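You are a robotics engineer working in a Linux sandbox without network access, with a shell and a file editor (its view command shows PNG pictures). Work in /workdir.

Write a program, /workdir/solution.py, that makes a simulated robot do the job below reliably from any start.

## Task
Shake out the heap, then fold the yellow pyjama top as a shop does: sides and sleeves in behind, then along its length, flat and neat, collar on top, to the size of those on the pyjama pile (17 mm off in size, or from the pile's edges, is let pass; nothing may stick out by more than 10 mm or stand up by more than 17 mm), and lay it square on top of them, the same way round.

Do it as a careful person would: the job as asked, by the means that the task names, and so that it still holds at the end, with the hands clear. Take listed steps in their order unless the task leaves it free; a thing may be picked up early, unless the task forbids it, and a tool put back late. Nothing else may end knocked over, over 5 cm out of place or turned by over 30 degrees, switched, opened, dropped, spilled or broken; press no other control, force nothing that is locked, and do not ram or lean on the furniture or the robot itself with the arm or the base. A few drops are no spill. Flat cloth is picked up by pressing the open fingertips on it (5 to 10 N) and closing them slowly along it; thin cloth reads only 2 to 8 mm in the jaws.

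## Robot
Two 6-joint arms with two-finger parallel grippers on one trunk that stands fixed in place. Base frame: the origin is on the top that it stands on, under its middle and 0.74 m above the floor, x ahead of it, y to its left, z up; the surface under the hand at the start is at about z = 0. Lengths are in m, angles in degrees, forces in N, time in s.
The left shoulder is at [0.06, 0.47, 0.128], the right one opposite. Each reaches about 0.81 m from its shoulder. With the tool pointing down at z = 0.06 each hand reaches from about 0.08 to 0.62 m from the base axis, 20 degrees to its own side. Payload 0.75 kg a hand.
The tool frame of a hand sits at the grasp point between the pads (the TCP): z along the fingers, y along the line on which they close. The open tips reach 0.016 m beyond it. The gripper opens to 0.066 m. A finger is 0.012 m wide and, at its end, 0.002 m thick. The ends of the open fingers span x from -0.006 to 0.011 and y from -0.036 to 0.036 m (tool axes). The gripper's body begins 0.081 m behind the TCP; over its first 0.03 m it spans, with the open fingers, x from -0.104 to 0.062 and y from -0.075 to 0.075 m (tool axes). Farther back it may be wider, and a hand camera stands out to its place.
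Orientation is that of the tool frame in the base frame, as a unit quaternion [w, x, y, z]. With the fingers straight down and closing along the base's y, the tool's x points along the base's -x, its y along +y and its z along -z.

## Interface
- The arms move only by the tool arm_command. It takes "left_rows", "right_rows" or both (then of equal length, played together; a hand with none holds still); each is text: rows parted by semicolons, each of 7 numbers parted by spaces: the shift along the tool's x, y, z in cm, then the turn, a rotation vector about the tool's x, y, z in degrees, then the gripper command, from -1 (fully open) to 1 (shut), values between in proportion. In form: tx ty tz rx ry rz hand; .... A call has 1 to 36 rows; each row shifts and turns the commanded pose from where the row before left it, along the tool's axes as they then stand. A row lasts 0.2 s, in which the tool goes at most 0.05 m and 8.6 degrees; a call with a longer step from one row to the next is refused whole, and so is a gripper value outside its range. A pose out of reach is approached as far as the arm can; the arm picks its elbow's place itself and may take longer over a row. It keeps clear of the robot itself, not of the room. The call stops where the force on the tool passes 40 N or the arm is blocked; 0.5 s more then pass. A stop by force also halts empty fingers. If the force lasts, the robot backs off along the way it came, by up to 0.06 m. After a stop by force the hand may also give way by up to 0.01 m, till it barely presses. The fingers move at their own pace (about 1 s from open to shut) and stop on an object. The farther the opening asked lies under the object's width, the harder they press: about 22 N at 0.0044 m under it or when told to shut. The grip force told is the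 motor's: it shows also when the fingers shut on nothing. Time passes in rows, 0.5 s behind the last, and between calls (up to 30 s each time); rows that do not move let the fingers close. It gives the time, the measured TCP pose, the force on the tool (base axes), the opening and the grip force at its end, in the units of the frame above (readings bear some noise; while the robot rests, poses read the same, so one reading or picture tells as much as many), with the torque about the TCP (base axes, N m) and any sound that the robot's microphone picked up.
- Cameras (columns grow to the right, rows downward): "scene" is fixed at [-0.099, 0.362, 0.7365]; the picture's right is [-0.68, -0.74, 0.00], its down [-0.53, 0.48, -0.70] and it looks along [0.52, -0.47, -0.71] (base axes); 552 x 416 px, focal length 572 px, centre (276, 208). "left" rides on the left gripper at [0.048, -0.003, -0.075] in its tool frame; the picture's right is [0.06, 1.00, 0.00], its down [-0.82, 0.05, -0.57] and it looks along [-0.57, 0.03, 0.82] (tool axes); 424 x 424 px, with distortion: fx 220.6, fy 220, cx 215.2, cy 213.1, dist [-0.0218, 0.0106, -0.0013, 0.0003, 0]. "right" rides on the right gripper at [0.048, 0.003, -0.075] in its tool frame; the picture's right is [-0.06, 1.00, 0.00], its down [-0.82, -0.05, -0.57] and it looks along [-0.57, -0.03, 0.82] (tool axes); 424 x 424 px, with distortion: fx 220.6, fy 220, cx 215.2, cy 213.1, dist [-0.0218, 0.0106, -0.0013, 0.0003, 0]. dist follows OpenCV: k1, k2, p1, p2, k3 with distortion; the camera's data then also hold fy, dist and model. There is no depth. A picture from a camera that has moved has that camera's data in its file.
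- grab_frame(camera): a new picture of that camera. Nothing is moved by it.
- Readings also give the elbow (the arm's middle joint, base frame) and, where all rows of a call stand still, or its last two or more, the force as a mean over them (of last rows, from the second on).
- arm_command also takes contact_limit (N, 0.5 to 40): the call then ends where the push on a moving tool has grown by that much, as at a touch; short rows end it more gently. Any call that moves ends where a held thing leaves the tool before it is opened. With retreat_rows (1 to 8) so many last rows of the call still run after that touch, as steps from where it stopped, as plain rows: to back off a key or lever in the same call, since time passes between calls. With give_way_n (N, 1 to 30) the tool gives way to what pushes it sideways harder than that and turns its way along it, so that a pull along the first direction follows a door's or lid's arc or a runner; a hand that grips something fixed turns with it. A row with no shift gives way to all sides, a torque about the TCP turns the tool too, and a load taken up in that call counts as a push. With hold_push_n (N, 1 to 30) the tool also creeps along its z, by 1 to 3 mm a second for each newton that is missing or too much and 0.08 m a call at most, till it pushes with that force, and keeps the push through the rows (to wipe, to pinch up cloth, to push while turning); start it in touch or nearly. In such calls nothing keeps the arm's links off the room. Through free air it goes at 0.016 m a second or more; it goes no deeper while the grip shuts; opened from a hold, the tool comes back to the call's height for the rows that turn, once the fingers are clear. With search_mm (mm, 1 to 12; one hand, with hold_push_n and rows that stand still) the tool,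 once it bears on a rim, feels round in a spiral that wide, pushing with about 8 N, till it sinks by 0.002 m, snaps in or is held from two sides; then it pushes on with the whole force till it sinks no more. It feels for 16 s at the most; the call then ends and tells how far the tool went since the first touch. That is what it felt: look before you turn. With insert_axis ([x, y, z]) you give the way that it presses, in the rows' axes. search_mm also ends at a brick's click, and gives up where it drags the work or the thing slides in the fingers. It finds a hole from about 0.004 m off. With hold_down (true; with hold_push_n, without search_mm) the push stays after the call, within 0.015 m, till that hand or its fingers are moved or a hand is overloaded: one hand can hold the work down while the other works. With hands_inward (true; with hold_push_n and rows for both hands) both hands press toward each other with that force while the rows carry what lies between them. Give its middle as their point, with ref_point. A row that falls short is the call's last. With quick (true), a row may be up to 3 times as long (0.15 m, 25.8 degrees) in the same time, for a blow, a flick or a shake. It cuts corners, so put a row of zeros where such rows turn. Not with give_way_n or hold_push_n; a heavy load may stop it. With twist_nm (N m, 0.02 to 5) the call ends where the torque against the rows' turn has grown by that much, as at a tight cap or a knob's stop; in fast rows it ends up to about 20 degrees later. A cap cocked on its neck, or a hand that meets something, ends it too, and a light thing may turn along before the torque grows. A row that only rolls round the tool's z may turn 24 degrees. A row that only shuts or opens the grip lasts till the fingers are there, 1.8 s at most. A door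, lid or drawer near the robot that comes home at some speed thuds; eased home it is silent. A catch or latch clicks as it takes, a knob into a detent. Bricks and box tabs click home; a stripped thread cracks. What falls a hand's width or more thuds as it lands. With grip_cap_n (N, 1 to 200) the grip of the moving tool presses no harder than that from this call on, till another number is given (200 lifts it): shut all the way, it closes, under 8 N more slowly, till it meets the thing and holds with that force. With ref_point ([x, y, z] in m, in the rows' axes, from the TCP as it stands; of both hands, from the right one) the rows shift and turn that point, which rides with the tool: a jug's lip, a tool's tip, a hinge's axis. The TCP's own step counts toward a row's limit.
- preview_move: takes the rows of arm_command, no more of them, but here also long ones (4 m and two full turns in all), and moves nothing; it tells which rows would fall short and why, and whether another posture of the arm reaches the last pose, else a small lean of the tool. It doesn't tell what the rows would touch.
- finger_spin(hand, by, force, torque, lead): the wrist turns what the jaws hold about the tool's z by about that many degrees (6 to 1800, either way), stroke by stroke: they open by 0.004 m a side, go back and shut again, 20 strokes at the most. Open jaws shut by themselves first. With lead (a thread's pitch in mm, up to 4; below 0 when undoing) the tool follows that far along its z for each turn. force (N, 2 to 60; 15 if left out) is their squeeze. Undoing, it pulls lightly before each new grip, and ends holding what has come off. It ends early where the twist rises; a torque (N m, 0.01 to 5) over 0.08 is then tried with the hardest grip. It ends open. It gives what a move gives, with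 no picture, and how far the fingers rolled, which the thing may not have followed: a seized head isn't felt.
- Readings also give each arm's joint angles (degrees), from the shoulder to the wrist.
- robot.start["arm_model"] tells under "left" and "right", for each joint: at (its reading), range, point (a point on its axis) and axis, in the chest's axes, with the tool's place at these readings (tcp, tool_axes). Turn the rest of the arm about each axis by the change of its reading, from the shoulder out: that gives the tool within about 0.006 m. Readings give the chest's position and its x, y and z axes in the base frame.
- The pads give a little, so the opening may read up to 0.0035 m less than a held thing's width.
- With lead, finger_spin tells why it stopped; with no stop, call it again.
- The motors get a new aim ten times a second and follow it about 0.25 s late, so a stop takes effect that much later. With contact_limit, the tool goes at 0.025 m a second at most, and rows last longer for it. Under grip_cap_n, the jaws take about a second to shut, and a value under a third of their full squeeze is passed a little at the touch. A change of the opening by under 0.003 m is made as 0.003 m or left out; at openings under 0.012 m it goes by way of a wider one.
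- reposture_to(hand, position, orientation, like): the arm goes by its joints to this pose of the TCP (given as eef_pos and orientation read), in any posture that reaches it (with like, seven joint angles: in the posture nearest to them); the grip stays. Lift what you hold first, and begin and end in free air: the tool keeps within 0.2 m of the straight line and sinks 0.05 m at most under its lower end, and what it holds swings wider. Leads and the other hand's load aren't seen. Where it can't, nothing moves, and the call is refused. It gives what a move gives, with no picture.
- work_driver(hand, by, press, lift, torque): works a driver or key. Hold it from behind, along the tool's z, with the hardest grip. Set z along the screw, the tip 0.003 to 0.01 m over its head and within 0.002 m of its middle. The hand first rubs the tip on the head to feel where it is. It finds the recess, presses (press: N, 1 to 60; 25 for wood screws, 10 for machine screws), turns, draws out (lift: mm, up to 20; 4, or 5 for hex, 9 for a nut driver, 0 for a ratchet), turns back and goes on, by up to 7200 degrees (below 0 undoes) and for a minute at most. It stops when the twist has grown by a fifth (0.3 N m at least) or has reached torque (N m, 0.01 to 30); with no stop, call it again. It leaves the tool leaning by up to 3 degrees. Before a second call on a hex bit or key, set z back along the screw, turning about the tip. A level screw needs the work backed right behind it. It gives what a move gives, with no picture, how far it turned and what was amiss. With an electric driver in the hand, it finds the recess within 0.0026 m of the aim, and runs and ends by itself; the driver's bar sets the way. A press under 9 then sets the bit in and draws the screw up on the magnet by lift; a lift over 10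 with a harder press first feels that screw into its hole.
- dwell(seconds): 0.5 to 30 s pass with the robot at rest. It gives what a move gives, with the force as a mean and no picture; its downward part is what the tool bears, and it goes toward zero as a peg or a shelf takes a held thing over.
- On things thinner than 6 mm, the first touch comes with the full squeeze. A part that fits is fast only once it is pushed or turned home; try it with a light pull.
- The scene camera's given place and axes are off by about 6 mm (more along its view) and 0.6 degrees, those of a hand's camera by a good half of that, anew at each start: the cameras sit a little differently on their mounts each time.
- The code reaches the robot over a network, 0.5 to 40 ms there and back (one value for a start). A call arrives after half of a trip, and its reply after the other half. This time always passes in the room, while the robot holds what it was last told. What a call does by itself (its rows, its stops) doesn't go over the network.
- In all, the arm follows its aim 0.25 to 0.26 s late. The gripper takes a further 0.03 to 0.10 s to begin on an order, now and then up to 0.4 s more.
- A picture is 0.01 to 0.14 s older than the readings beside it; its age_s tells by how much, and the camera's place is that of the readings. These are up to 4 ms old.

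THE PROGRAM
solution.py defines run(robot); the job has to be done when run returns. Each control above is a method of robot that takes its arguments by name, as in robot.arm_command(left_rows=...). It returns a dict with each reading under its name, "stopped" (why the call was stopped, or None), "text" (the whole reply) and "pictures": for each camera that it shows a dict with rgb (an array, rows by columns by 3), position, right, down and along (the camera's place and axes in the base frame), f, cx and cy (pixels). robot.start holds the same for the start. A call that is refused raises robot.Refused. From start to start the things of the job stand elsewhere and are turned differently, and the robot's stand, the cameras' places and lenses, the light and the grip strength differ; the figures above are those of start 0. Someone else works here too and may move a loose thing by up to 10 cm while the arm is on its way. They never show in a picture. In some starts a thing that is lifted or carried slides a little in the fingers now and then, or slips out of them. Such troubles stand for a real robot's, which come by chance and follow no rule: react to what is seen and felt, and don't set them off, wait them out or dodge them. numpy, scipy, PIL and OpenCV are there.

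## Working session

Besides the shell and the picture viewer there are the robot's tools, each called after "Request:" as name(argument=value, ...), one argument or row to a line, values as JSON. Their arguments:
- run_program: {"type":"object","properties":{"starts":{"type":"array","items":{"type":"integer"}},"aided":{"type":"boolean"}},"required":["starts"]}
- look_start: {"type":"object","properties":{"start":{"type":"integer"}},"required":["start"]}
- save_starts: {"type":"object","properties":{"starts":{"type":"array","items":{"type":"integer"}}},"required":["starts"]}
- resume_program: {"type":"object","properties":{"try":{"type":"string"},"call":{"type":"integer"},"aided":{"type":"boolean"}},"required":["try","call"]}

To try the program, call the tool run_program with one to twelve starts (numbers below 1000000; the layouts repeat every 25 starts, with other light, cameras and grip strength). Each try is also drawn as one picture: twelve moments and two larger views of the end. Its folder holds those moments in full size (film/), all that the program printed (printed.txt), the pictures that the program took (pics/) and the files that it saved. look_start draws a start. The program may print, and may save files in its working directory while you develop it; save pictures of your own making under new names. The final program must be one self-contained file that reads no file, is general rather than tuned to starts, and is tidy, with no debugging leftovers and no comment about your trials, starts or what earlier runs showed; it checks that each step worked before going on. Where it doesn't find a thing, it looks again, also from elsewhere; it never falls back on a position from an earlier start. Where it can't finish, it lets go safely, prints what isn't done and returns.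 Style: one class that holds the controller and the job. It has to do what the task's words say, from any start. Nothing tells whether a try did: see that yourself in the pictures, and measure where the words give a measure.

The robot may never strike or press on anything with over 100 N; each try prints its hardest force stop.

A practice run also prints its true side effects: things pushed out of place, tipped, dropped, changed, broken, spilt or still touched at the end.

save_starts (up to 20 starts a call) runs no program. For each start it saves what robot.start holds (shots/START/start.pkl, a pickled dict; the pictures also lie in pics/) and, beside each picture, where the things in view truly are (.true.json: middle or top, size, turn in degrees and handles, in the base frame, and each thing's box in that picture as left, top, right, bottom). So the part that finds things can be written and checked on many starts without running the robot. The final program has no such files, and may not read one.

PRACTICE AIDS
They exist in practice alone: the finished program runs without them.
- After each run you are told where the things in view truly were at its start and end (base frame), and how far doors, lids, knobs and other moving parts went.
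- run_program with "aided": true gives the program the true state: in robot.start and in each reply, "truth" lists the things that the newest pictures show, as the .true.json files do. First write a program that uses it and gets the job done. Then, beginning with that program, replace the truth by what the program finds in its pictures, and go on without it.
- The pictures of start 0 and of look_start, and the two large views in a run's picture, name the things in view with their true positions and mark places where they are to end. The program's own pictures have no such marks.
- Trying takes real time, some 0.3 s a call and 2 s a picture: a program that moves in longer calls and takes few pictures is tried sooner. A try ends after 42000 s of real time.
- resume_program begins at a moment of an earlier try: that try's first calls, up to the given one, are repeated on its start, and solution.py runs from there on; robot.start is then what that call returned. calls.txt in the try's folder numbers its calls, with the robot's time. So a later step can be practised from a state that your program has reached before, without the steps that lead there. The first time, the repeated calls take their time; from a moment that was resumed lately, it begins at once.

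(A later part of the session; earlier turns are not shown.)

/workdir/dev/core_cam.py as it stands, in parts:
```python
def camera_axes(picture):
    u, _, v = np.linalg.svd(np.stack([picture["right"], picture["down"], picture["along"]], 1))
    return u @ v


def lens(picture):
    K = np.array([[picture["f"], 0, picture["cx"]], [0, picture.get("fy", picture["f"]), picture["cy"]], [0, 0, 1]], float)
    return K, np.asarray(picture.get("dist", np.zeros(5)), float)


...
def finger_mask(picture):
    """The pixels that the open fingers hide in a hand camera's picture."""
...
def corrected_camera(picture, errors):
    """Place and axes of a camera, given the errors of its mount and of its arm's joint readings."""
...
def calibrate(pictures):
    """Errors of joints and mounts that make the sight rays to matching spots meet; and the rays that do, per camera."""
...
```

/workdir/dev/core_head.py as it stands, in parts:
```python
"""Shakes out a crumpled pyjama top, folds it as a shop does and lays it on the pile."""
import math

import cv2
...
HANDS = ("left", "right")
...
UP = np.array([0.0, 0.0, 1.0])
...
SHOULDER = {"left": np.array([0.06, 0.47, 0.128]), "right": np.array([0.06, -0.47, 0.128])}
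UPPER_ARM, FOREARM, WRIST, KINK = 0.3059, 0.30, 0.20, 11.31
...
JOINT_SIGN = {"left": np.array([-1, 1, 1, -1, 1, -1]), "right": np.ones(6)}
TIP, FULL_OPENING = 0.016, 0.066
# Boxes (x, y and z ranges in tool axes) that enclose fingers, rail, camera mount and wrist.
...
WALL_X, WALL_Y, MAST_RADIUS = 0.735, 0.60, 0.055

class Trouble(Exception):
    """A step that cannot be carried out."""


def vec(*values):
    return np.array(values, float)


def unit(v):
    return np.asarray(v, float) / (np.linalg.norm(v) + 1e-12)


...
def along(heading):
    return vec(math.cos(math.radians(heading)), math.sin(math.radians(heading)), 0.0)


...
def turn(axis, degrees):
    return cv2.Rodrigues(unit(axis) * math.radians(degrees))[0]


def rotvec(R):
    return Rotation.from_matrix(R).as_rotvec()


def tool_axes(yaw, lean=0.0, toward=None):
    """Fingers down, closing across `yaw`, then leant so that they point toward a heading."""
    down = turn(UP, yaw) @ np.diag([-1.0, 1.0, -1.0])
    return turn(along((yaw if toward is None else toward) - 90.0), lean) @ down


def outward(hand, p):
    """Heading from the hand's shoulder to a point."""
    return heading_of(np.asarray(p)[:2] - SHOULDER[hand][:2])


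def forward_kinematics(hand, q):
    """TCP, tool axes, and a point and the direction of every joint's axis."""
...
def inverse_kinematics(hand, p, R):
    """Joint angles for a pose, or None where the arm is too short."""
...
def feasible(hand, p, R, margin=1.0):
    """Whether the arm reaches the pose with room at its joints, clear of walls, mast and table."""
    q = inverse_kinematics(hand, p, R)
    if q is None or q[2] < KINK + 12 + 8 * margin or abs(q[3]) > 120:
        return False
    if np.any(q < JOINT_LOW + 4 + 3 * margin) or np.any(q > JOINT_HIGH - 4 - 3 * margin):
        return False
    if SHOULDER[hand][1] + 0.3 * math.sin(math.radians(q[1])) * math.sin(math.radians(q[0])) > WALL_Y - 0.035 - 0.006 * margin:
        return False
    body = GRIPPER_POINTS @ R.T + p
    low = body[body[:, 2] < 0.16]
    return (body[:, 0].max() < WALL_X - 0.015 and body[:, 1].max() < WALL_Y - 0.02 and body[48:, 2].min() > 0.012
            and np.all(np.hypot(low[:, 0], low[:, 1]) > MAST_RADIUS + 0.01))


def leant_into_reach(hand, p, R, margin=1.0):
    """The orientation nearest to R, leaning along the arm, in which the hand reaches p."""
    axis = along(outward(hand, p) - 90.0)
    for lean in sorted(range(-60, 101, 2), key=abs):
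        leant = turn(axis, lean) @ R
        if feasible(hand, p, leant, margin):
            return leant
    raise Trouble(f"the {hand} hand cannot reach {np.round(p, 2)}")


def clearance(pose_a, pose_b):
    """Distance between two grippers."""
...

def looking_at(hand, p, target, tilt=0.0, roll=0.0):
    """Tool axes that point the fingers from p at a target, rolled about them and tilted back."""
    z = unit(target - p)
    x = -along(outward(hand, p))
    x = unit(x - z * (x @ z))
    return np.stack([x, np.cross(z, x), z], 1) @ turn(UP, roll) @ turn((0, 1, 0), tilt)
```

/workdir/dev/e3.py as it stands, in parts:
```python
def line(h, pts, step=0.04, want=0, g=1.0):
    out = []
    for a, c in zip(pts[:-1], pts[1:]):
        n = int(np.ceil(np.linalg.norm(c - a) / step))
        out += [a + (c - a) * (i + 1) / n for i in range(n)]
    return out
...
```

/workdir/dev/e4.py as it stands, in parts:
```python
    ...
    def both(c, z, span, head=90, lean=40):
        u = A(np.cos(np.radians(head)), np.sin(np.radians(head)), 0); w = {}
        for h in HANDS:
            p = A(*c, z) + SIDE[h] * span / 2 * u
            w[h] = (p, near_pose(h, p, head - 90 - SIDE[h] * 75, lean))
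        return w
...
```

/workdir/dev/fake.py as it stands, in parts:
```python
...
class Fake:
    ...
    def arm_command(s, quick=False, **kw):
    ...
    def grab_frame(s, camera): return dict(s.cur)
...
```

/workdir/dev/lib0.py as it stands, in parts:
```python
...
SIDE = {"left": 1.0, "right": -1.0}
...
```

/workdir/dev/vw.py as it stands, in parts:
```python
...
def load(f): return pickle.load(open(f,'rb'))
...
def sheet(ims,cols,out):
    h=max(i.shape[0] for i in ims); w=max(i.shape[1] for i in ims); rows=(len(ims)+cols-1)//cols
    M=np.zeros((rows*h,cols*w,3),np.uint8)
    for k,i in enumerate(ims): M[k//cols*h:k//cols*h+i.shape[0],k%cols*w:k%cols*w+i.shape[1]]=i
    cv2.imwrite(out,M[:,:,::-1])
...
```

View /workdir/pics/v.png

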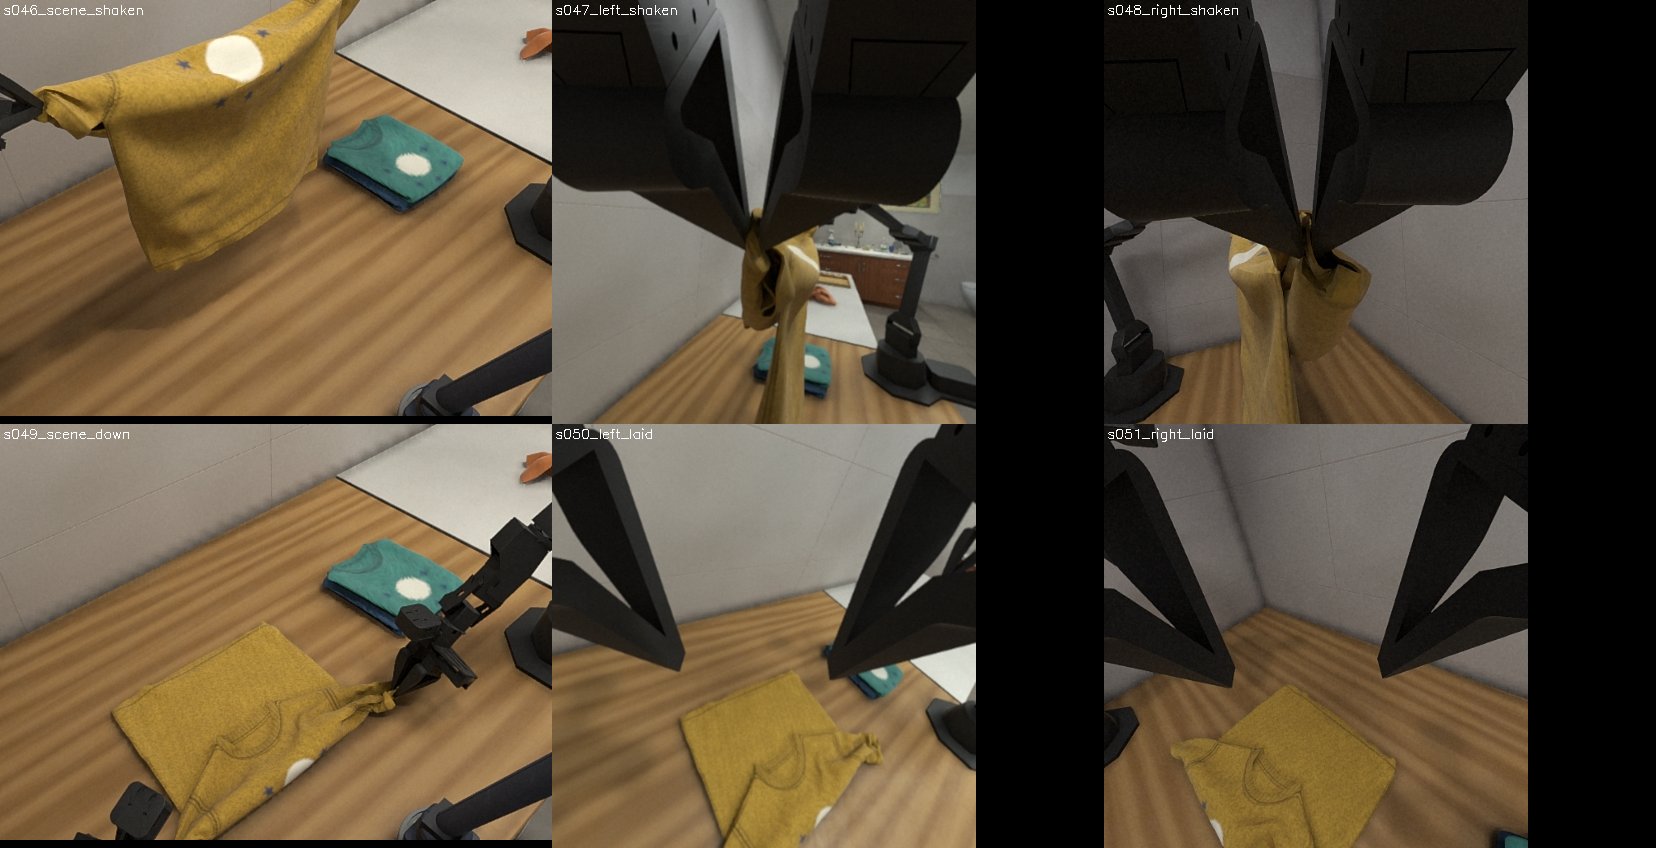

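```bash
cd /workdir; cat > /tmp/col.py <<'E'
import sys,glob,pickle,numpy as np,cv2
sys.path.insert(0,'/workdir/dev'); import vw
ims=[]
fs=[f for s in (0,3,6,9) for f in sorted(glob.glob(f'runs/008_start{s}/s*_laid.pkl'))[:2]]+[sorted(glob.glob(f'runs/008_start{s}/s*_right_cal.pkl'))[k] for s,k in ((0,0),(1,2),(2,4),(5,6))]
for f in fs:
    rgb=vw.load(f)['pic']['rgb']; L=np.log(cv2.GaussianBlur(rgb.astype('f4'),(0,0),0.8)+3)
    u=L[...,0]-L[...,1]; v=L[...,1]-L[...,2]
    H=np.histogram2d(v.ravel(),u.ravel(),bins=212,range=[[-0.6,1.8],[-1.2,1.2]])[0]
    H=(np.clip(np.log1p(H)/7,0,1)*255).astype('u1')[::-1]; H=cv2.cvtColor(H,cv2.COLOR_GRAY2RGB)
    for t in (0,0.5,1.0):
        r=int((1.8-t)/2.4*212); cv2.line(H,(0,r),(10,r),(255,0,0)); c=int((t+1.2)/2.4*212); cv2.line(H,(c,200),(c,211),(255,0,0))
    s=np.clip((v-u+0.2)/1.4,0,1); S=cv2.applyColorMap((s*255).astype('u1'),cv2.COLORMAP_TURBO)[...,::-1]
    ims.append(np.hstack([cv2.resize(rgb,(212,212),interpolation=cv2.INTER_AREA),cv2.resize(S,(212,212)),H]))
vw.sheet(ims,2,'pics/v.png')
E
python3 /tmp/col.py
```

```text
(no output)
```

View /workdir/pics/v.png

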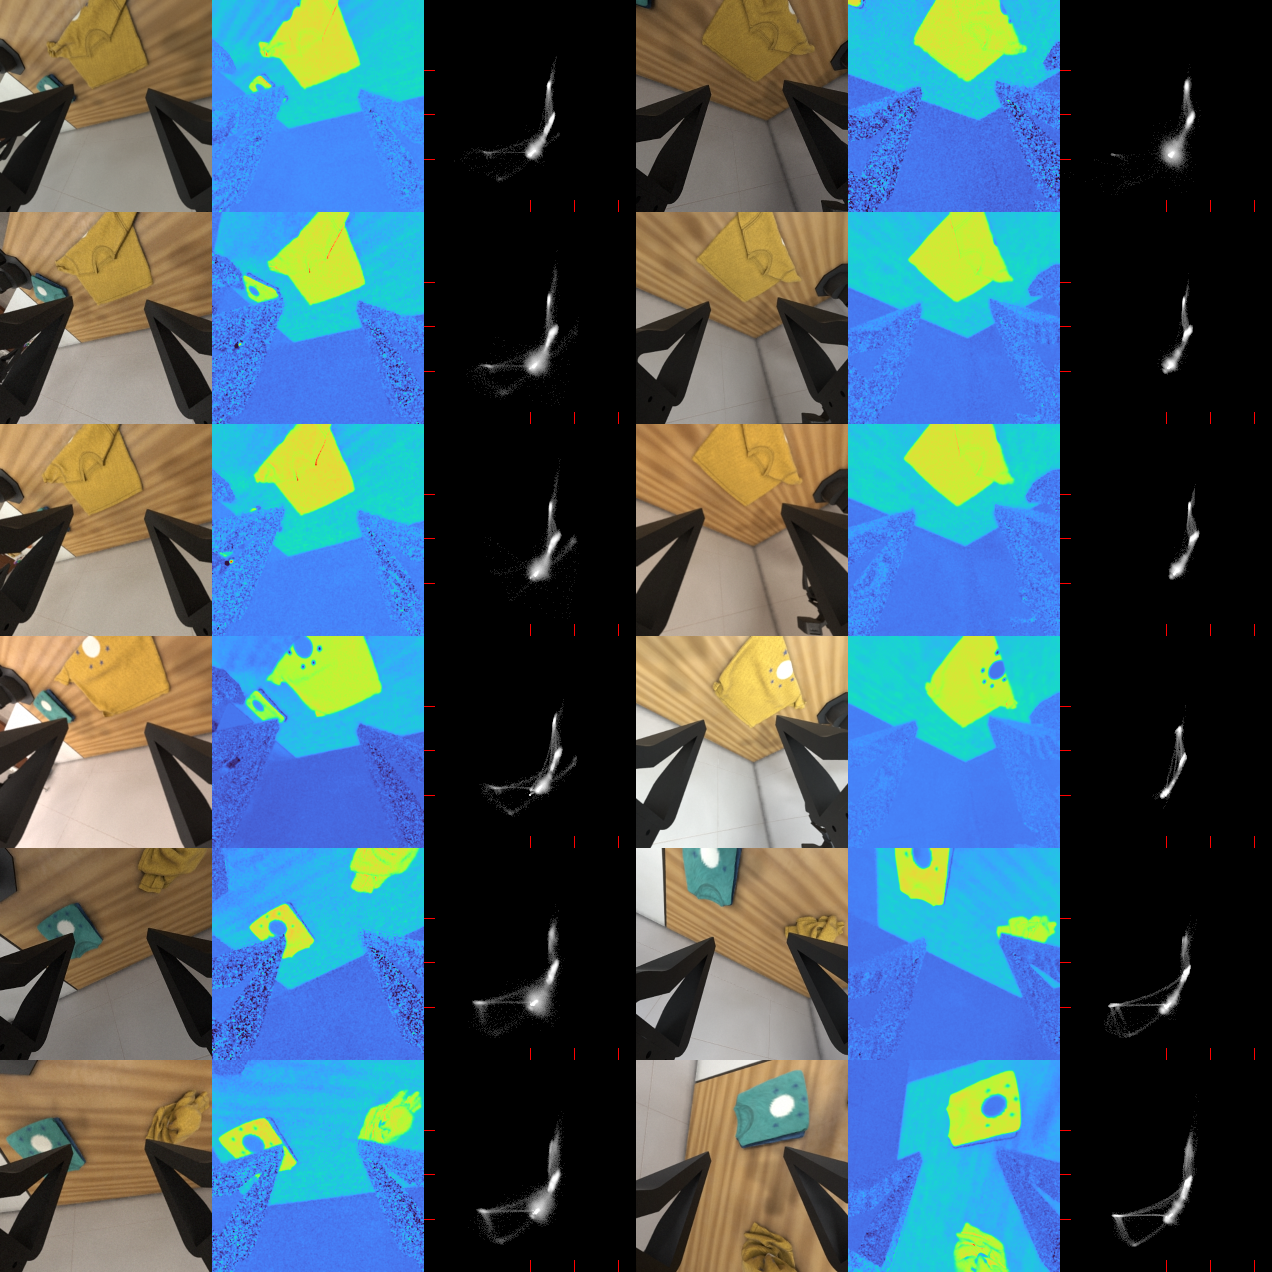

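```bash
cd /workdir
python3 - <<'E'
s=open('/workdir/dev/core_head.py').read()
s=s.replace('''    if SHOULDER[hand][1] + 0.3 * math.sin(math.radians(q[1])) * math.sin(math.radians(q[0])) > WALL_Y - 0.035 - 0.006 * margin:
        return False
''','''    elbow_y = SHOULDER[hand][1] + UPPER_ARM * math.sin(math.radians(q[1] + KINK)) * math.sin(math.radians(q[0]))
    if elbow_y > WALL_Y - 0.085 - 0.008 * margin:
        return False
''')
s=s.replace('''class Trouble(Exception):
    """A step that cannot be carried out."""


''','''# The plan view of the table: rows run along x, columns along y.
CELL, PLAN_CORNER, PLAN_SHAPE = 0.002, np.array([-0.04, -0.60]), (388, 600)


''').replace('raise Trouble','raise RuntimeError')
open('/workdir/dev/core_head.py','w').write(s)
s=open('/workdir/dev/core_cam.py').read().replace('raise Trouble','raise RuntimeError')
open('/workdir/dev/core_cam.py','w').write(s)
E
cat > dev/core_see.py <<'E'
def cells_to_table(cells):
    """Table coordinates of OpenCV points (column, row) of the plan view."""
    return PLAN_CORNER + CELL * np.asarray(cells, float).reshape(-1, 2)[:, ::-1]


def project(picture, points):
    """Pixels of points and their distance ahead of the camera."""
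    local = (np.asarray(points, np.float32) - picture["place"].astype(np.float32)) @ picture["view"].astype(np.float32)
    depth = np.maximum(local[..., 2], 1e-3)
    x, y = np.clip(local[..., 0] / depth, -1.6, 1.6), np.clip(local[..., 1] / depth, -1.6, 1.6)
    K, (k1, k2, p1, p2, k3) = lens(picture)
    r2 = x * x + y * y
    radial = 1 + r2 * (k1 + r2 * (k2 + r2 * k3))
    u = K[0, 0] * (x * radial + 2 * p1 * x * y + p2 * (r2 + 2 * x * x)) + K[0, 2]
    v = K[1, 1] * (y * radial + p1 * (r2 + 2 * y * y) + 2 * p2 * x * y) + K[1, 2]
    return np.stack([u, v], -1).astype(np.float32), depth


def plan_points(height, step=1):
    rows, columns = np.mgrid[:PLAN_SHAPE[0]:step, :PLAN_SHAPE[1]:step]
    return np.stack([PLAN_CORNER[0] + CELL * rows, PLAN_CORNER[1] + CELL * columns, np.full(rows.shape, height)], -1)


def colour_layers(picture):
    """Per pixel, from 0 to 1: yellow cloth, the pile's top, white print, and not hidden by the robot.

    Colours are judged against the wood of the table in the same picture.
    """
    def chroma(blur):
        smooth = cv2.GaussianBlur(picture["rgb"].astype(np.float32), (0, 0), blur)
        log = np.log(smooth + 3)
        return np.stack([log[..., 0] - log[..., 1], log[..., 1] - log[..., 2], smooth.max(2)], -1)

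    fine, coarse, fingers = chroma(0.7), chroma(1.6), finger_mask(picture)
    on_table = cv2.remap(coarse * (1 - fingers)[..., None], project(picture, plan_points(0.0, 3))[0], None, cv2.INTER_NEAREST)
    warm = on_table[(on_table[..., 0] > 0.08) & (on_table[..., 1] > 0.2) & (on_table[..., 2] > 35)]
    if len(warm) < 50:
        return np.zeros(fingers.shape + (4,), np.float32)
    tint = warm[:, 1] - warm[:, 0]
    wood = np.median(warm[tint < np.percentile(tint, 15) + 0.16], 0)
    red, yellow = fine[..., 0] - wood[0], fine[..., 1] - wood[1]
    neutral = (np.abs(coarse[..., 0] - wood[0] + 0.25) < 0.22) & (np.abs(coarse[..., 1] - wood[1] + 0.42) < 0.25)
    robot = (neutral & (coarse[..., 2] < 0.55 * wood[2])) | (coarse[..., 2] < 0.2 * wood[2])
    hidden = cv2.dilate(cv2.morphologyEx(robot.astype(np.uint8), cv2.MORPH_OPEN, np.ones((5, 5), np.uint8)) | fingers,
                        np.ones((7, 7), np.uint8))
    cloth = np.clip((yellow - red - 0.05) / 0.26, 0, 1) * (red > -0.3) * (yellow > 0)
    pile = np.clip((-red - 0.2) / 0.35, 0, 1) * np.clip((yellow + 0.8) / 0.2, 0, 1)
    white = (yellow < -0.25) & (red > -0.42) & (fine[..., 2] > 0.85 * wood[2])
    return np.stack([cloth, pile, white, 1 - hidden], -1).astype(np.float32)


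def plan_views(pictures, height):
    """Each picture's colour layers laid on a level plane, and how much each cell of it counts."""
    points, layers, weights = plan_points(height), [], []
    for picture in pictures:
        pixels, depth = project(picture, points)
        flat = cv2.remap(picture["layers"], pixels, None, cv2.INTER_LINEAR)
        steep = (picture["place"][2] - height) / np.linalg.norm(points - picture["place"], axis=2)
        layers.append(flat[..., :3])
        weights.append((flat[..., 3] > 0.99) * np.clip(steep - 0.35, 0, 1) ** 2 / depth ** 2)
    return np.array(layers), np.array(weights, np.float32)


def plan(pictures, height):
    """The blended plan view: layers for cloth, pile and print, and where anything was seen."""
    layers, weights = plan_views(pictures, height)
    total = weights.sum(0)
    return (layers * weights[..., None]).sum(0) / (total[..., None] + 1e-9), total > 0


def largest_patch(mask):
    """The largest connected part of a mask, with its holes filled."""
    mask = cv2.morphologyEx(mask.astype(np.uint8), cv2.MORPH_OPEN, np.ones((3, 3), np.uint8))
    contours = cv2.findContours(mask, cv2.RETR_EXTERNAL, cv2.CHAIN_APPROX_NONE)[0]
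    patch = np.zeros(mask.shape, np.uint8)
    if contours:
        cv2.drawContours(patch, [max(contours, key=cv2.contourArea)], -1, 1, cv2.FILLED)
    return patch


def outline(patch):
    """Points round a patch, counter-clockwise seen from above."""
    contours = cv2.findContours(patch, cv2.RETR_EXTERNAL, cv2.CHAIN_APPROX_NONE)[0]
    return cells_to_table(max(contours, key=len)) if contours else np.zeros((0, 2))


E
cat > dev/tl.py <<'E'
"""offline helpers"""
import sys,glob,pickle,os,numpy as np,cv2,time
sys.path.insert(0,'/workdir/dev'); import vw
for _f in ('core_head','core_cam','core_see'): exec(open(f'/workdir/dev/{_f}.py').read())
def old_picture(f):
    d=vw.load(f); p=dict(d['pic']); p['camera']=d['cam']; p['axes']=camera_axes(p); p['position']=np.asarray(p['position'],float)
    if d['cam']!='scene': p['joints']=np.array(d['read'][d['cam']+'_joint angles'])[[0,1,3,4,5,6]]*JOINT_SIGN[d['cam']]
    p['tag']=d['tag']; p['truth']=d.get('truth'); return p
def place(p,errors):
    p['place'],p['view']=corrected_camera(p,errors[p['camera']]); p['layers']=colour_layers(p); return p
def mosaic(pics,height=0.003,up=2,box=(0.0,0.7,-0.55,0.45),power=3):
    """rgb mosaic, +x up, +y left"""
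    x0,x1,y0,y1=box; res=CELL/up
    X,Y=np.meshgrid(np.arange(x1,x0,-res),np.arange(y1,y0,-res),indexing='ij'); P=np.stack([X,Y,np.full(X.shape,height)],-1)
    acc=np.zeros(X.shape+(3,),'f4'); W=np.zeros(X.shape,'f4')
    for p in pics:
        uv,d=project(p,P); ok=cv2.remap(p['layers'][...,3].copy(),uv,None,cv2.INTER_LINEAR)>0.99
        im=cv2.remap(p['rgb'],uv,None,cv2.INTER_CUBIC).astype('f4')
        m=(p['layers'][...,0]>0.8)&(p['layers'][...,3]>0)
        g=np.array([175,135,60])/np.median(p['rgb'][m],0) if m.sum()>500 else 1.0
        st=(p['place'][2]-height)/np.linalg.norm(P-p['place'],axis=2)
        w=np.minimum(cv2.distanceTransform(ok.astype('u1'),cv2.DIST_L2,3)/15,1)*(np.clip(st-0.35,0,1)**2/d**2)**power
        acc+=im*g*w[...,None]; W+=w
    return np.clip(acc/(W[...,None]+1e-12),0,255).astype('u1')
def px(p,box,up=2): return int(round((box[3]-p[1])/CELL*up)),int(round((box[1]-p[0])/CELL*up))
def show_mask(m): return np.ascontiguousarray(m[::-1,::-1])
E
cat > /tmp/t1.py <<'E'
exec(open('/workdir/dev/tl.py').read())
ims=[]
for s in (0,1,2,5):
    pics=[old_picture(f) for f in sorted(glob.glob(f'runs/008_start{s}/s*_cal.pkl'))]
    cf=f'/tmp/cal{s}.pkl'
    if not os.path.exists(cf): pickle.dump(calibrate(pics),open(cf,'wb'))
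    E,sup=vw.load(cf); print(sup)
    t=time.time(); pics=[place(p,E) for p in pics if p['camera']!='scene']; t1=time.time()
    L,W=plan_views(pics,0.008); print(t1-t,time.time()-t1)
    seen=W>0
    frac=((L[...,0]<0.3)*W).sum(0)/(W.sum(0)+1e-9)
    hull=largest_patch((frac<0.12)&seen.any(0))
    box=(0.14,0.44,-0.1,0.2); im=mosaic(pics,0.008,3,box)
    for p in outline(hull): cv2.circle(im,px(p,box,3),0,(255,0,0),-1)
    o=outline(hull); D=np.linalg.norm(o[:,None]-o[None],axis=2); i,j=np.unravel_index(D.argmax(),D.shape); print(o[i],o[j],D.max())
    for p in (o[i],o[j]): cv2.circle(im,px(p,box,3),5,(0,0,255),1)
    ims.append(im)
    box=(0.2,0.5,-0.55,-0.25); im=mosaic(pics,0.042,3,box); l,_=plan(pics,0.042)
    for p in outline(largest_patch(l[...,1]>0.5)): cv2.circle(im,px(p,box,3),0,(255,0,0),-1)
    o=outline(largest_patch(l[...,1]>0.5)); print(cv2.minAreaRect(o.astype('f4')))
    ims.append(im)
vw.sheet(ims,4,'pics/v.png')
E
python3 /tmp/t1.py
```

```text
{'left': 5411, 'right': 2602, 'scene': 2446}
0.6034340858459473 0.6214864253997803
[ 0.344 -0.056] [0.224 0.156] 0.24360623965736178
((0.3751077651977539, -0.368136465549469), (0.2196095734834671, 0.17581628262996674), 4.610659599304199)
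{'left': 3603, 'right': 3696, 'scene': 1988}
0.5519833564758301 0.5304253101348877
[ 0.338 -0.058] [0.22  0.154] 0.24262728618191315
((0.3159615397453308, -0.4261922538280487), (0.21663331985473633, 0.18207722902297974), 15.255121231079102)
{'left': 3840, 'right': 4326, 'scene': 2053}
0.5397653579711914 0.4199857711791992
[ 0.356 -0.052] [0.234 0.156] 0.2411389640850271
((0.3839571475982666, -0.42254114151000977), (0.21182940900325775, 0.17744408547878265), 22.036235809326172)
{'left': 4533, 'right': 2995, 'scene': 1746}
0.5335137844085693 0.39572668075561523
[ 0.354 -0.06 ] [0.234 0.15 ] 0.24186773244895646
((0.3579411506652832, -0.40976467728614807), (0.20955070853233337, 0.1789913773536682), 14.03616714477539)
```

View /workdir/pics/v.png

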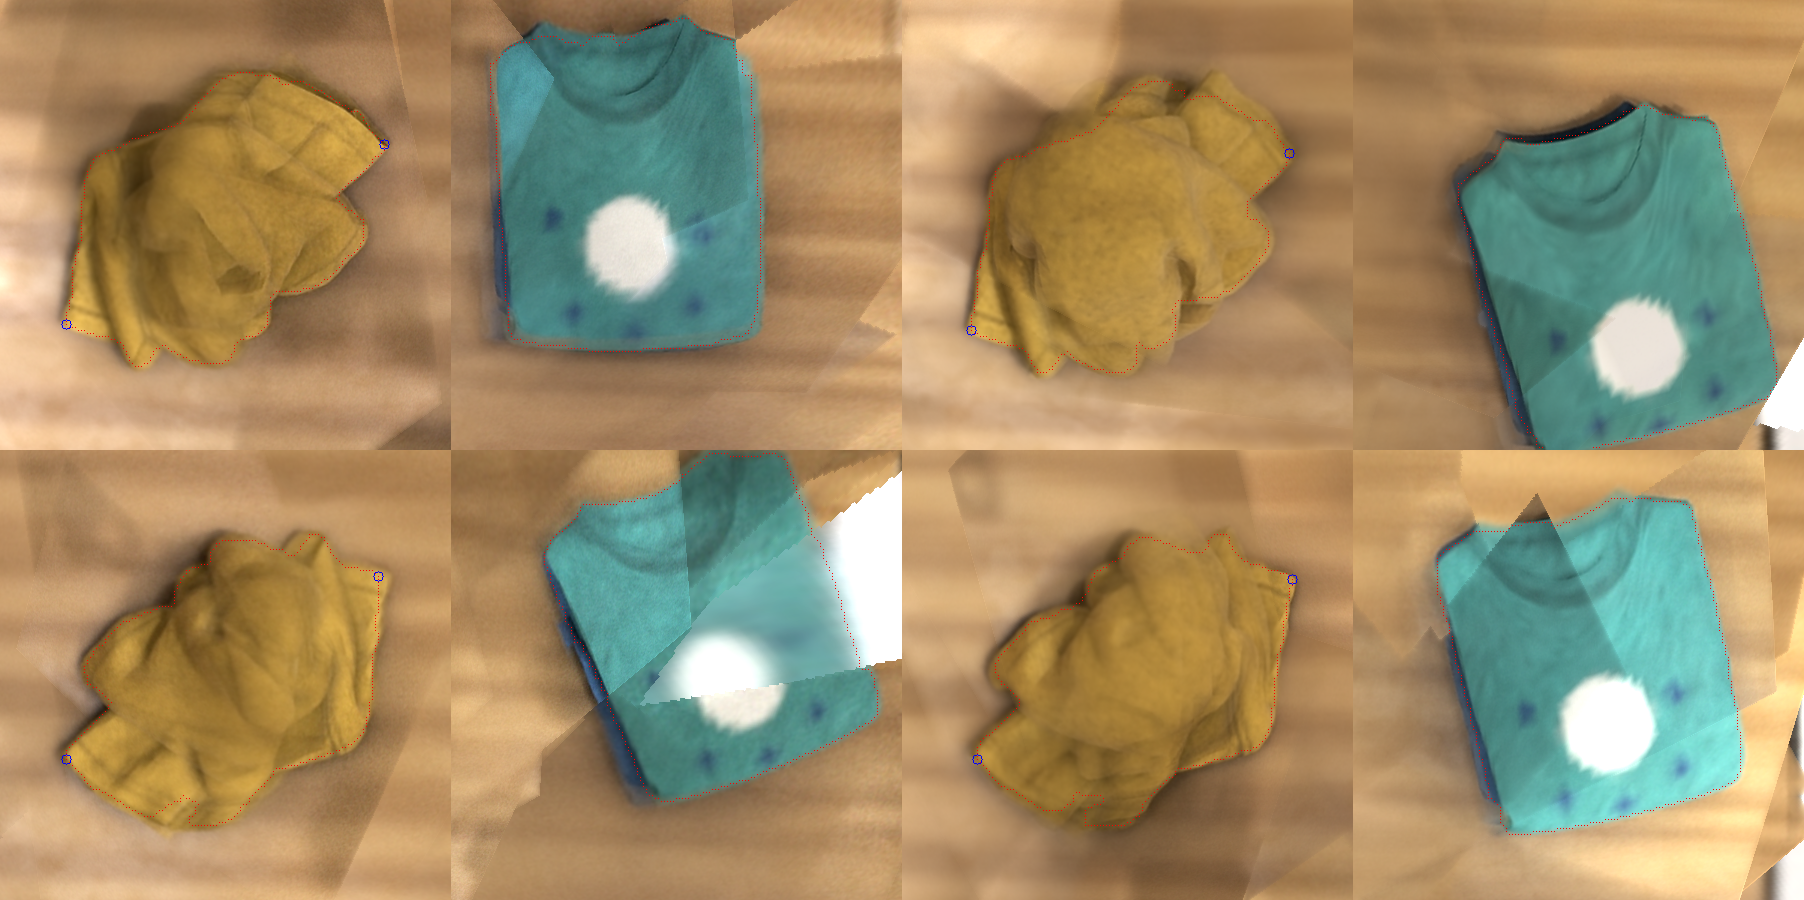

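```bash
cd /workdir; cat > /tmp/t2.py <<'E'
exec(open('/workdir/dev/tl.py').read())
def lean(h,p,R,m=1):
    try:
        S=leant_into_reach(h,p,R,m); return '%4d'%round(np.degrees(np.linalg.norm(rotvec(S@R.T))))
    except RuntimeError: return '   -'
for h,y in (('left',0.15),('left',0.18),('left',0.21),('right',-0.12),('right',-0.09)):
    print(h,y,'   x=',np.arange(0.1,0.66,0.05).round(2))
    for z in (0.55,0.5,0.45,0.4,0.3,0.2,0.1,0.02):
        print('%.2f'%z,''.join(lean(h,vec(x,y,z),tool_axes(-90*SIDE[h])) for x in np.arange(0.1,0.66,0.05)))
import json
print('pile: near edge, far edge; z=0.07,0.18,0.3; flips')
for s in range(25):
    for f in glob.glob(f'shots/{s}/pics/*.true.json'):
        for t in json.load(open(f))['things']:
            if 'folded' in t['name'] and t['centre'][2]>0.025: c,yaw=vec(*t['centre'][:2],0),t['yaw']+90
    a=along(yaw)
    print(s,' | '.join(''.join(lean('right',c+a*d+UP*z,tool_axes(yaw+fl)) for d,z in ((0.13,0.32),(0,0.19),(-0.105,0.065),(-0.105,0.3),(0.105,0.065))) for fl in (90,-90)))
E
python3 /tmp/t2.py
```

```text
left 0.15    x= [0.1  0.15 0.2  0.25 0.3  0.35 0.4  0.45 0.5  0.55 0.6  0.65]
0.55   44  46  48  50  52  56  62  68  74  82  92   -
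0.50   28  30  32  36  40  44  50  56  62  70  80  92
0.45   18  18  18  20  26  30  38  44  50  58  68  80
0.40    6   8   8  10  12  18  24  32  40  48  58  70
0.30    0   0   0   0   0   0   2  12  20  30  40  52
0.20    0   0   0   0   0   0   0   0   4  16  26  38
0.10    0   0   0   0   0   0   0   0   0   4  16  28
0.02    0   0   0   0   0   0   0   0   0   0  12  24
left 0.18    x= [0.1  0.15 0.2  0.25 0.3  0.35 0.4  0.45 0.5  0.55 0.6  0.65]
0.55   42  42  44  46  50  54  58  64  70  78  88   -
0.50   28  28  28  32  36  40  46  52  60  66  76  88
0.45   16  16  18  18  20  26  34  40  48  56  64  76
0.40    6   6   6   8  10  12  20  28  36  46  54  66
0.30    0   0   0   0   0   0   0   6  16  26  38  48
0.20    0   0   0   0   0   0   0   0   0  12  22  34
0.10    0   0   0   0   0   0   0   0   0   0  12  24
0.02    0   0   0   0   0   0   0   0   0   0   8  20
left 0.21    x= [0.1  0.15 0.2  0.25 0.3  0.35 0.4  0.45 0.5  0.55 0.6  0.65]
0.55   38  40  42  44  48  52  56  62  68  76  86  98
0.50   28  28  28  28  32  38  44  50  56  64  72  84
0.45   16  16  16  18  18  24  30  38  44  52  62  72
0.40    6   6   6   6   8  10  16  26  34  42  52  62
0.30    0   0   0   0   0   0   0   2  12  24  34  44
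0.20    0   0   0   0   0   0   0   0   0   8  20  32
0.10    0   0   0   0   0   0   0   0   0   0   8  22
0.02    0   0   0   0   0   0   0   0   0   0   4  16
right -0.12    x= [0.1  0.15 0.2  0.25 0.3  0.35 0.4  0.45 0.5  0.55 0.6  0.65]
0.55   48  48  50  52  56  60  64  70  78  86  98   -
0.50   32  34  36  40  42  48  52  58  66  74  84   -
0.45   18  20  20  24  30  34  40  48  54  62  72  84
0.40    8   8  10  12  16  22  30  36  44  52  62  74
0.30    0   0   0   0   0   0   6  16  26  34  44  56
0.20    0   0   0   0   0   0   0   0  10  20  30  42
0.10    0   0   0   0   0   0   0   0   0  10  22  34
0.02    0   0   0   0   0   0   0   0   0   4  16  28
right -0.09    x= [0.1  0.15 0.2  0.25 0.3  0.35 0.4  0.45 0.5  0.55 0.6  0.65]
0.55   50  52  54  56  60  64  68  74  82  90   -   -
0.50   36  38  40  42  46  52  56  62  70  78  88   -
0.45   22  24  26  30  34  38  44  52  58  66  76  90
0.40   10  10  12  16  22  28  34  40  48  56  66  78
0.30    0   0   0   0   0   4  12  22  30  38  48  60
0.20    0   0   0   0   0   0   0   4  14  24  36  46
0.10    0   0   0   0   0   0   0   0   4  14  26  38
0.02    4   0   0   0   0   0   0   0   0  10  22  34
pile: near edge, far edge; z=0.07,0.18,0.3; flips
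0    2   0   0   0   0 |    2   0   0   0   0
1    0   0   0   0   0 |    0   0   0   0   0
2    2   0   0   0   0 |    2   0   0   0   0
3    0   0   0   0   0 |    0   0   0   0   0
4   18   0   0   0   0 |   18   0   0   0   0
5    0   0   0   0   0 |    0   0   0   0   0
6    2   0   0   0   0 |    2   0   0   0   0
7    0   0   0   0   0 |    0   0   0   0   0
8   18   0   0   0   0 |   18   0   0   0   0
9    0   0   0   0   0 |    0   0   0   0   0
10   10   0   0   0   0 |   10   0   0   0   0
11   22   0   0   0   0 |   22   0   0   0   0
12    0   0   0   0   0 |    0   0   0   0   0
13   28   0   0   0   0 |   28   0   0   0   0
14    0   0   0   0   0 |    0   0   0   0   0
15    6   0   0   0   0 |    6   0   0   0   0
16    2   0   0   0   0 |    2   0   0   0   0
17    0   0   0   0   0 |    0   0   0   0   0
18   16   0   0   0   0 |   16   0   0   0   0
19   12   0   0   0   0 |   12   0   0   0   0
20   18   0   0   0   0 |   18   0   0   0   0
21   18   0   0   0   0 |   18   0   0   0   0
22   22   0   0   0   0 |   22   0   0   0   0
23   18   0   0   0   0 |   18   0   0   0   0
24   10   0   0   0   0 |   10   0   0   0   0
```

```bash
cd /workdir; cat > dev/core_arm.py <<'E'
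class Job:
    """Drives the two arms and their cameras through the job."""

    def __init__(self, robot):
        self.robot, self.reply = robot, robot.start
        self.errors = {camera: np.zeros(12) for camera in HANDS + ("scene",)}
        self.sent = {hand: self.reading(hand) for hand in HANDS}
        self.opening = {hand: FULL_OPENING for hand in HANDS}

    # ---- Arms. Plans are made in true poses; the arms are told, and read, poses that carry their joints' errors.

    def reading(self, hand):
        return vec(*self.reply[hand + "_eef_pos"]), Rotation.from_quat(np.roll(self.reply[hand + "_orientation"], -1)).as_matrix()

    def with_errors(self, hand, pose, sign):
        q = inverse_kinematics(hand, *pose)
        return pose if q is None else forward_kinematics(hand, q + sign * np.degrees(self.errors[hand][:6]))[:2]

    def aim(self, hand):
        """The true pose that the hand was last sent to."""
        return self.with_errors(hand, self.sent[hand], 1)

    def tips(self, hand):
        """Where the fingertips truly are."""
        p, R = self.with_errors(hand, self.reading(hand), 1)
        return p + TIP * R[:, 2]

    def gap(self, hand):
        return self.reply[hand + "_finger_gap"]

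    def send(self, paths, **options):
        """Plays a list of true poses with openings per hand; returns why it was stopped, if it was."""
        reach = 3 if options.get("quick") else 1
        rows, ends = {hand: [] for hand in paths}, {hand: [] for hand in paths}
        last = {hand: self.sent[hand] for hand in paths}
        for steps in zip(*paths.values()):
            goals = {hand: self.with_errors(hand, step[:2], -1) for hand, step in zip(paths, steps)}
            parts = max(rows_between(last[hand], goals[hand], 0.0495 * reach, 8.5 * reach) for hand in paths)
            for hand, step in zip(paths, steps):
                for p, R in [between(last[hand], goals[hand], k / parts) for k in range(1, parts + 1)]:
                    q, S = last[hand]
                    numbers = (*(100 * (p - q) @ S), *np.degrees(rotvec(S.T @ R)), 1 - 2 * step[2] / FULL_OPENING)
                    rows[hand].append(" ".join(f"{number:.4f}" for number in numbers))
                    ends[hand].append(((p, R), step[2]))
                    last[hand] = p, R
        for first in range(0, max(map(len, rows.values())), 36):
            self.reply = self.robot.arm_command(**{hand + "_rows": "; ".join(rows[hand][first:first + 36]) for hand in paths}, **options)
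            for hand in paths:
                self.sent[hand], self.opening[hand] = ends[hand][first:first + 36][-1]
            if self.reply["stopped"]:
                self.sent.update({hand: self.reading(hand) for hand in paths})
                return self.reply["stopped"]
        return None

    def route(self, legs, start=None):
        """Poses, row by row, along straight legs; raises where an arm cannot follow or the hands come too near.

        A leg maps hands to (fingertip position, axes, opening), and may hold a "pace" (m a row) and a least number of "rows".
        """
        hands = [hand for hand in HANDS if any(hand in leg for leg in legs)]
        now = {hand: (start or {}).get(hand) or (*self.aim(hand), self.opening[hand]) for hand in HANDS}
        paths = {hand: [] for hand in hands}
        for leg in legs:
            goals = dict(now)
            for hand in set(hands) & set(leg):
                goals[hand] = (*reaching(hand, *leg[hand][:2]), leg[hand][2])
            count = max(leg.get("rows", 1), *(rows_between(now[hand], goals[hand], leg.get("pace", 0.047), 8.2 * max(1, leg.get("pace", 0) / 0.05))
                                              for hand in hands))
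            for hand in hands:
                for k in range(1, count + 1):
                    p, R = between(now[hand], goals[hand], k / count)
                    paths[hand].append((p, R if feasible(hand, p, R, 0) else leant_into_reach(hand, p, R, 0.3), goals[hand][2]))
            now = goals
        for hand in hands:
            if np.abs(np.diff([inverse_kinematics(hand, p, R)[5] for p, R, _ in paths[hand]])).max(initial=0) > 90:
                raise RuntimeError(f"the {hand} wrist cannot turn that far")
        if not self.apart(paths):
            raise RuntimeError("the hands would meet")
        return paths

    def apart(self, paths):
        count = max(map(len, paths.values()))
        left, right = (paths.get(hand) or [self.aim(hand)] * count for hand in HANDS)
        return all(np.linalg.norm(a[0] - b[0]) > 0.45 or clearance(a[:2], b[:2]) > 0.015 for a, b in zip(left, right))

    def move(self, *legs, **options):
        return self.send(self.route(legs), **options)

    def swing(self, goals):
        """Takes empty hands through free air, by their joints, to (TCP, axes, opening)."""
        ends = {hand: (inverse_kinematics(hand, *self.aim(hand)), inverse_kinematics(hand, *goal[:2])) for hand, goal in goals.items()}

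        def poses(hand, count):
            return [forward_kinematics(hand, q)[:2] for q in np.linspace(*ends[hand], count + 1)]

        count = max(1, *(math.ceil(1.05 * sum(rows_between(a, b, 0.00495, 0.85) for a, b in zip(way, way[1:])) / 10)
                         for way in (poses(hand, 4) for hand in goals)))
        paths = {hand: [(*pose, goals[hand][2]) for pose in poses(hand, count)[1:]] for hand in goals}
        if len(paths) == 2 and not self.apart(paths):
            first = next((hand for hand in HANDS if self.apart({hand: paths[hand]})), None)
            if first is None:
                raise RuntimeError("the hands would meet")
            self.swing({first: goals[first]})
            return self.swing({hand: goals[hand] for hand in goals if hand != first})
        stopped = self.send(paths)
        if stopped:
            raise RuntimeError(f"a hand was held up on its way: {stopped}")

    # ---- Cameras.

    def take(self, camera):
        picture = dict(self.robot.grab_frame(camera=camera)["pictures"][camera], camera=camera)
        picture["position"], picture["axes"] = vec(*picture["position"]), camera_axes(picture)
        if camera in HANDS:
            picture["joints"] = vec(*self.reply[camera + "_joint angles"])[[0, 1, 3, 4, 5, 6]] * JOINT_SIGN[camera]
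        return picture

    def placed(self, picture):
        picture["place"], picture["view"] = corrected_camera(picture, self.errors[picture["camera"]])
        picture["layers"] = colour_layers(picture)
        return picture

    def view_from(self, views):
        """Pictures from poses (TCP, axes) of one hand or both."""
        self.swing({hand: (*pose, FULL_OPENING) for hand, pose in views.items()})
        return [self.take(hand) for hand in views]

    def park(self, *hands):
        self.swing({hand: (*view_pose(hand, vec(0.33, 0.33 * SIDE[hand], 0.34), vec(0.33, 0.0, 0.0)), FULL_OPENING) for hand in hands})

    def take_bearings(self):
        """Looks at the table from many sides, and finds the errors of the joints from what the pictures have in common."""
        pictures = []
        for rounds in range(3):
            for hand in HANDS:
                self.park(*HANDS)
                for pose in bearing_views(hand, rounds):
                    pictures += self.view_from({hand: pose})
                pictures.append(self.take("scene"))
            self.errors, support = calibrate(pictures)
            if min(support[hand] for hand in HANDS) > 500:
                return [self.placed(picture) for picture in pictures if picture["camera"] in HANDS]
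        raise RuntimeError("the cameras show too little to take their bearings from")

    def survey(self, centre, radius=0.25):
        """Pictures of the table round a centre, by both hands."""
        pictures, height = [], min(0.40, 0.2 + radius)
        for ahead in (-1, 1):
            pictures += self.view_from({
                hand: view_pose(hand, vec(centre[0] - 0.02 + 0.2 * ahead * radius, centre[1] + 0.17 * SIDE[hand], height),
                                vec(centre[0] + 0.35 * ahead * radius, centre[1] + 0.35 * ahead * radius * -SIDE[hand], 0.0))
                for hand in HANDS})
        return [self.placed(picture) for picture in pictures]

    # ---- Taking hold of cloth and letting it go.

    def pinch(self, grasps, sweep=0.0):
        """Presses the open fingertips on the cloth and closes them along it.

        A grasp is (spot, axes, opening, inward): the fingers meet at the spot, less the share `sweep` of half the opening inward.
        Returns whether every hand holds cloth.
        """
        self.swing({hand: (*reaching(hand, spot + 0.13 * UP, R), opening) for hand, (spot, R, opening, _) in grasps.items()})
        self.move({hand: (spot - 0.04 * R[:, 2], R, opening) for hand, (spot, R, opening, _) in grasps.items()},
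                  {"rows": 2, **{hand: (spot - 0.008 * R[:, 2], R, opening) for hand, (spot, R, opening, _) in grasps.items()}})
        paths = {}
        for hand, (_, _, opening, inward) in grasps.items():
            p, R = self.aim(hand)
            closing = [(p + share * sweep * opening / 2 * inward, R, opening * (1 - share)) for share in ((1 / 3, 2 / 3, 1, 1) if sweep else (1,))]
            paths[hand] = [(p, R, opening)] * 6 + closing
        for _ in range(3):
            stopped = self.send(paths, hold_push_n=PRESS)
            if not stopped:
                for hand in grasps:
                    p, R = self.sent[hand]
                    self.sent[hand] = p + ((self.reading(hand)[0] - p) @ R[:, 2] + 0.005) * R[:, 2], R
                break
            paths = {hand: [(*self.aim(hand), 0.0)] for hand in grasps}
        return self.holds(*grasps)

    def holds(self, *hands):
        return all(self.gap(hand) > 0.0008 for hand in hands)

    def here(self, hand):
        """The fingertips' place and the axes that the hand was last sent to."""
        p, R = self.aim(hand)
        return p + TIP * R[:, 2], R

    def let_go(self, aways, opening=0.035):
        """Opens the fingers and draws them up and away."""
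        now = {hand: self.here(hand) for hand in aways}
        self.move({hand: (p, R, opening) for hand, (p, R) in now.items()},
                  {"rows": 2, **{hand: (p + aways[hand] + 0.04 * UP, R, opening) for hand, (p, R) in now.items()}},
                  {hand: (p + aways[hand] + 0.12 * UP, R, opening) for hand, (p, R) in now.items()})

E
python3 - <<'E'
s=open('/workdir/dev/core_head.py').read()
s=s[:s.index('def looking_at')]+'''def between(pose_a, pose_b, share):
    return (pose_a[0] + share * (pose_b[0] - pose_a[0]),
            pose_a[1] @ cv2.Rodrigues(share * rotvec(pose_a[1].T @ pose_b[1]))[0])


def rows_between(pose_a, pose_b, pace, degrees):
    return max(1, math.ceil(np.linalg.norm(pose_b[0] - pose_a[0]) / pace),
               math.ceil(np.degrees(np.linalg.norm(rotvec(pose_a[1].T @ pose_b[1]))) / degrees))


def reaching(hand, tips, R):
    """The TCP pose that puts the fingertips at a point, leaning from R no more than the arm needs."""
    for _ in range(2):
        R = leant_into_reach(hand, tips - TIP * R[:, 2], R)
    return tips - TIP * R[:, 2], R


def pinch_axes(spots):
    """For each hand's (spot, heading of closing), the least leaning axes that keep both fingertips level and the hands apart."""
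    choices = []
    for hand, (spot, heading) in spots.items():
        options = []
        for yaw in (heading - 90.0, heading + 90.0):
            for lean in range(-50, 51, 5):
                R = tool_axes(yaw, lean)
                p = spot - TIP * R[:, 2]
                if feasible(hand, p, R) and feasible(hand, p + 0.05 * UP, R):
                    options.append((abs(lean) + 0.2 * abs(inverse_kinematics(hand, p, R)[5]), p, R))
        choices.append(options)
    for choice in sorted(itertools.product(*choices), key=lambda choice: sum(option[0] for option in choice)):
        if len(choice) == 1 or clearance(choice[0][1:], choice[1][1:]) > 0.03:
            return {hand: option[2] for hand, option in zip(spots, choice)}
    raise RuntimeError("the cloth lies where the hands cannot pinch it")


def view_pose(hand, p, target, tilt=6.0, roll=0.0):
    """A pose at or near p from which the hand's camera has a target in its free view."""
    for _ in range(40):
        z = unit(target - p)
        x = -along(outward(hand, p))
        x = unit(x - z * (x @ z))
        R = np.stack([x, np.cross(z, x), z], 1) @ turn(UP, roll) @ turn((0, 1, 0), tilt)
        if feasible(hand, p, R):
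            return p, R
        p = p + 0.012 * unit(vec(0.25, 0.3 * SIDE[hand], 0.26) - p)
    raise RuntimeError(f"the {hand} hand cannot look at {np.round(target, 2)}")


def bearing_views(hand, rounds):
    """Poses that look at the table from places, tilts and rolls which differ widely."""
    poses = []
    for k in range(14 * rounds, 14 * rounds + 14):
        ahead, aside, high, tilt, roll = (0.5 + k * np.sqrt([2, 3, 5, 7, 11])) % 1
        target = vec(0.3, 0.04, 0.03) if hand == "left" or k % 2 else vec(0.37, -0.28, 0.0)
        place = vec(0.2 + 0.33 * ahead, SIDE[hand] * (0.36 * aside - 0.04), 0.2 + 0.2 * high)
        try:
            poses.append((roll, view_pose(hand, place, target, 25 * tilt, 150 * roll - 75)))
        except RuntimeError:
            continue
    return [pose for _, pose in sorted(poses, key=lambda item: item[0])]


'''
s=s.replace('import math\n','import itertools\nimport math\n').replace("TIP, FULL_OPENING = 0.016, 0.066","TIP, FULL_OPENING, PRESS = 0.016, 0.066, 7.0")
open('/workdir/dev/core_head.py','w').write(s)
E
cat > /tmp/t3.py <<'E'
exec(open('/workdir/dev/tl.py').read())
for h in HANDS:
    v=bearing_views(h,0); print(h,len(v))
    for p,R in v: print(p.round(2),inverse_kinematics(h,p,R).round(0), round(np.degrees(np.arccos(-R[2,2]))))
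E
python3 /tmp/t3.py
```

```text
left 13
[0.41 0.15 0.27] [-26.  38.  37. -50. 119. -72.] 48
[0.34 0.12 0.31] [-38.  24.  47. -34. 114. -61.] 32
[0.31 0.31 0.39] [ -5.  -6.  78. -52. 117. -47.] 49
[0.35 0.08 0.27] [-46.  34.  34. -20. 117. -31.] 18
[0.27 0.07 0.31] [-62.  22.  44.  -1. 112. -22.] 2
[0.4  0.29 0.33] [ -9.  16.  60. -46. 119. -12.] 45
[0.42 0.22 0.24] [-18.  29.  57. -45. 115.   2.] 48
[0.36 0.15 0.3 ] [-37.  25.  45. -25. 117.   1.] 24
[0.35 0.17 0.28] [-38.  21.  54. -19. 116.  20.] 21
[0.34 0.27 0.33] [-21.   6.  67. -27. 118.  29.] 27
[0.33 0.18 0.23] [-30.  -3. 100. -36.  74.  51.] 36
[0.25 0.11 0.29] [-63.  -2.  82.   3.  82.  38.] 17
[0.39 0.16 0.31] [-33.  24.  44. -27. 113.  47.] 25
right 14
[ 0.35 -0.21  0.27] [ 56.  18.  64. -29. 116. -65.] 33
[ 0.35 -0.1   0.31] [ 49.  24.  39.   8. 111. -59.] 10
[ 0.3  -0.31  0.37] [ 47.  -6.  71. -21. 119. -50.] 19
[ 0.31 -0.17  0.26] [ 62.  17.  65. -25. 116. -23.] 30
[ 0.27 -0.04  0.32] [ 64.  26.  37.  -1. 109. -22.] 9
[ 0.37 -0.29  0.31] [ 30.   9.  62.  -0. 117. -15.] 8
[ 0.45 -0.21  0.24] [ 16.  34.  53.  51. 114. -16.] 53
[ 0.31 -0.22  0.28] [ 54.  10.  70. -16. 115.   5.] 22
[ 0.37 -0.14  0.29] [ 32.  29.  46.  42. 117.  15.] 41
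[ 0.32 -0.28  0.31] [ 34.   3.  73.   4. 118.  24.] 14
[ 0.33 -0.18  0.23] [ 25.  -5. 108.  50.  69.   6.] 49
[ 0.25 -0.14  0.29] [ 73.  16.  63. -29. 118.  47.] 32
[ 0.4  -0.14  0.31] [ 28.  26.  44.  41. 109.  48.] 39
[ 0.22 -0.16  0.22] [ 47. -24. 128.  43.  45.  29.] 48
```

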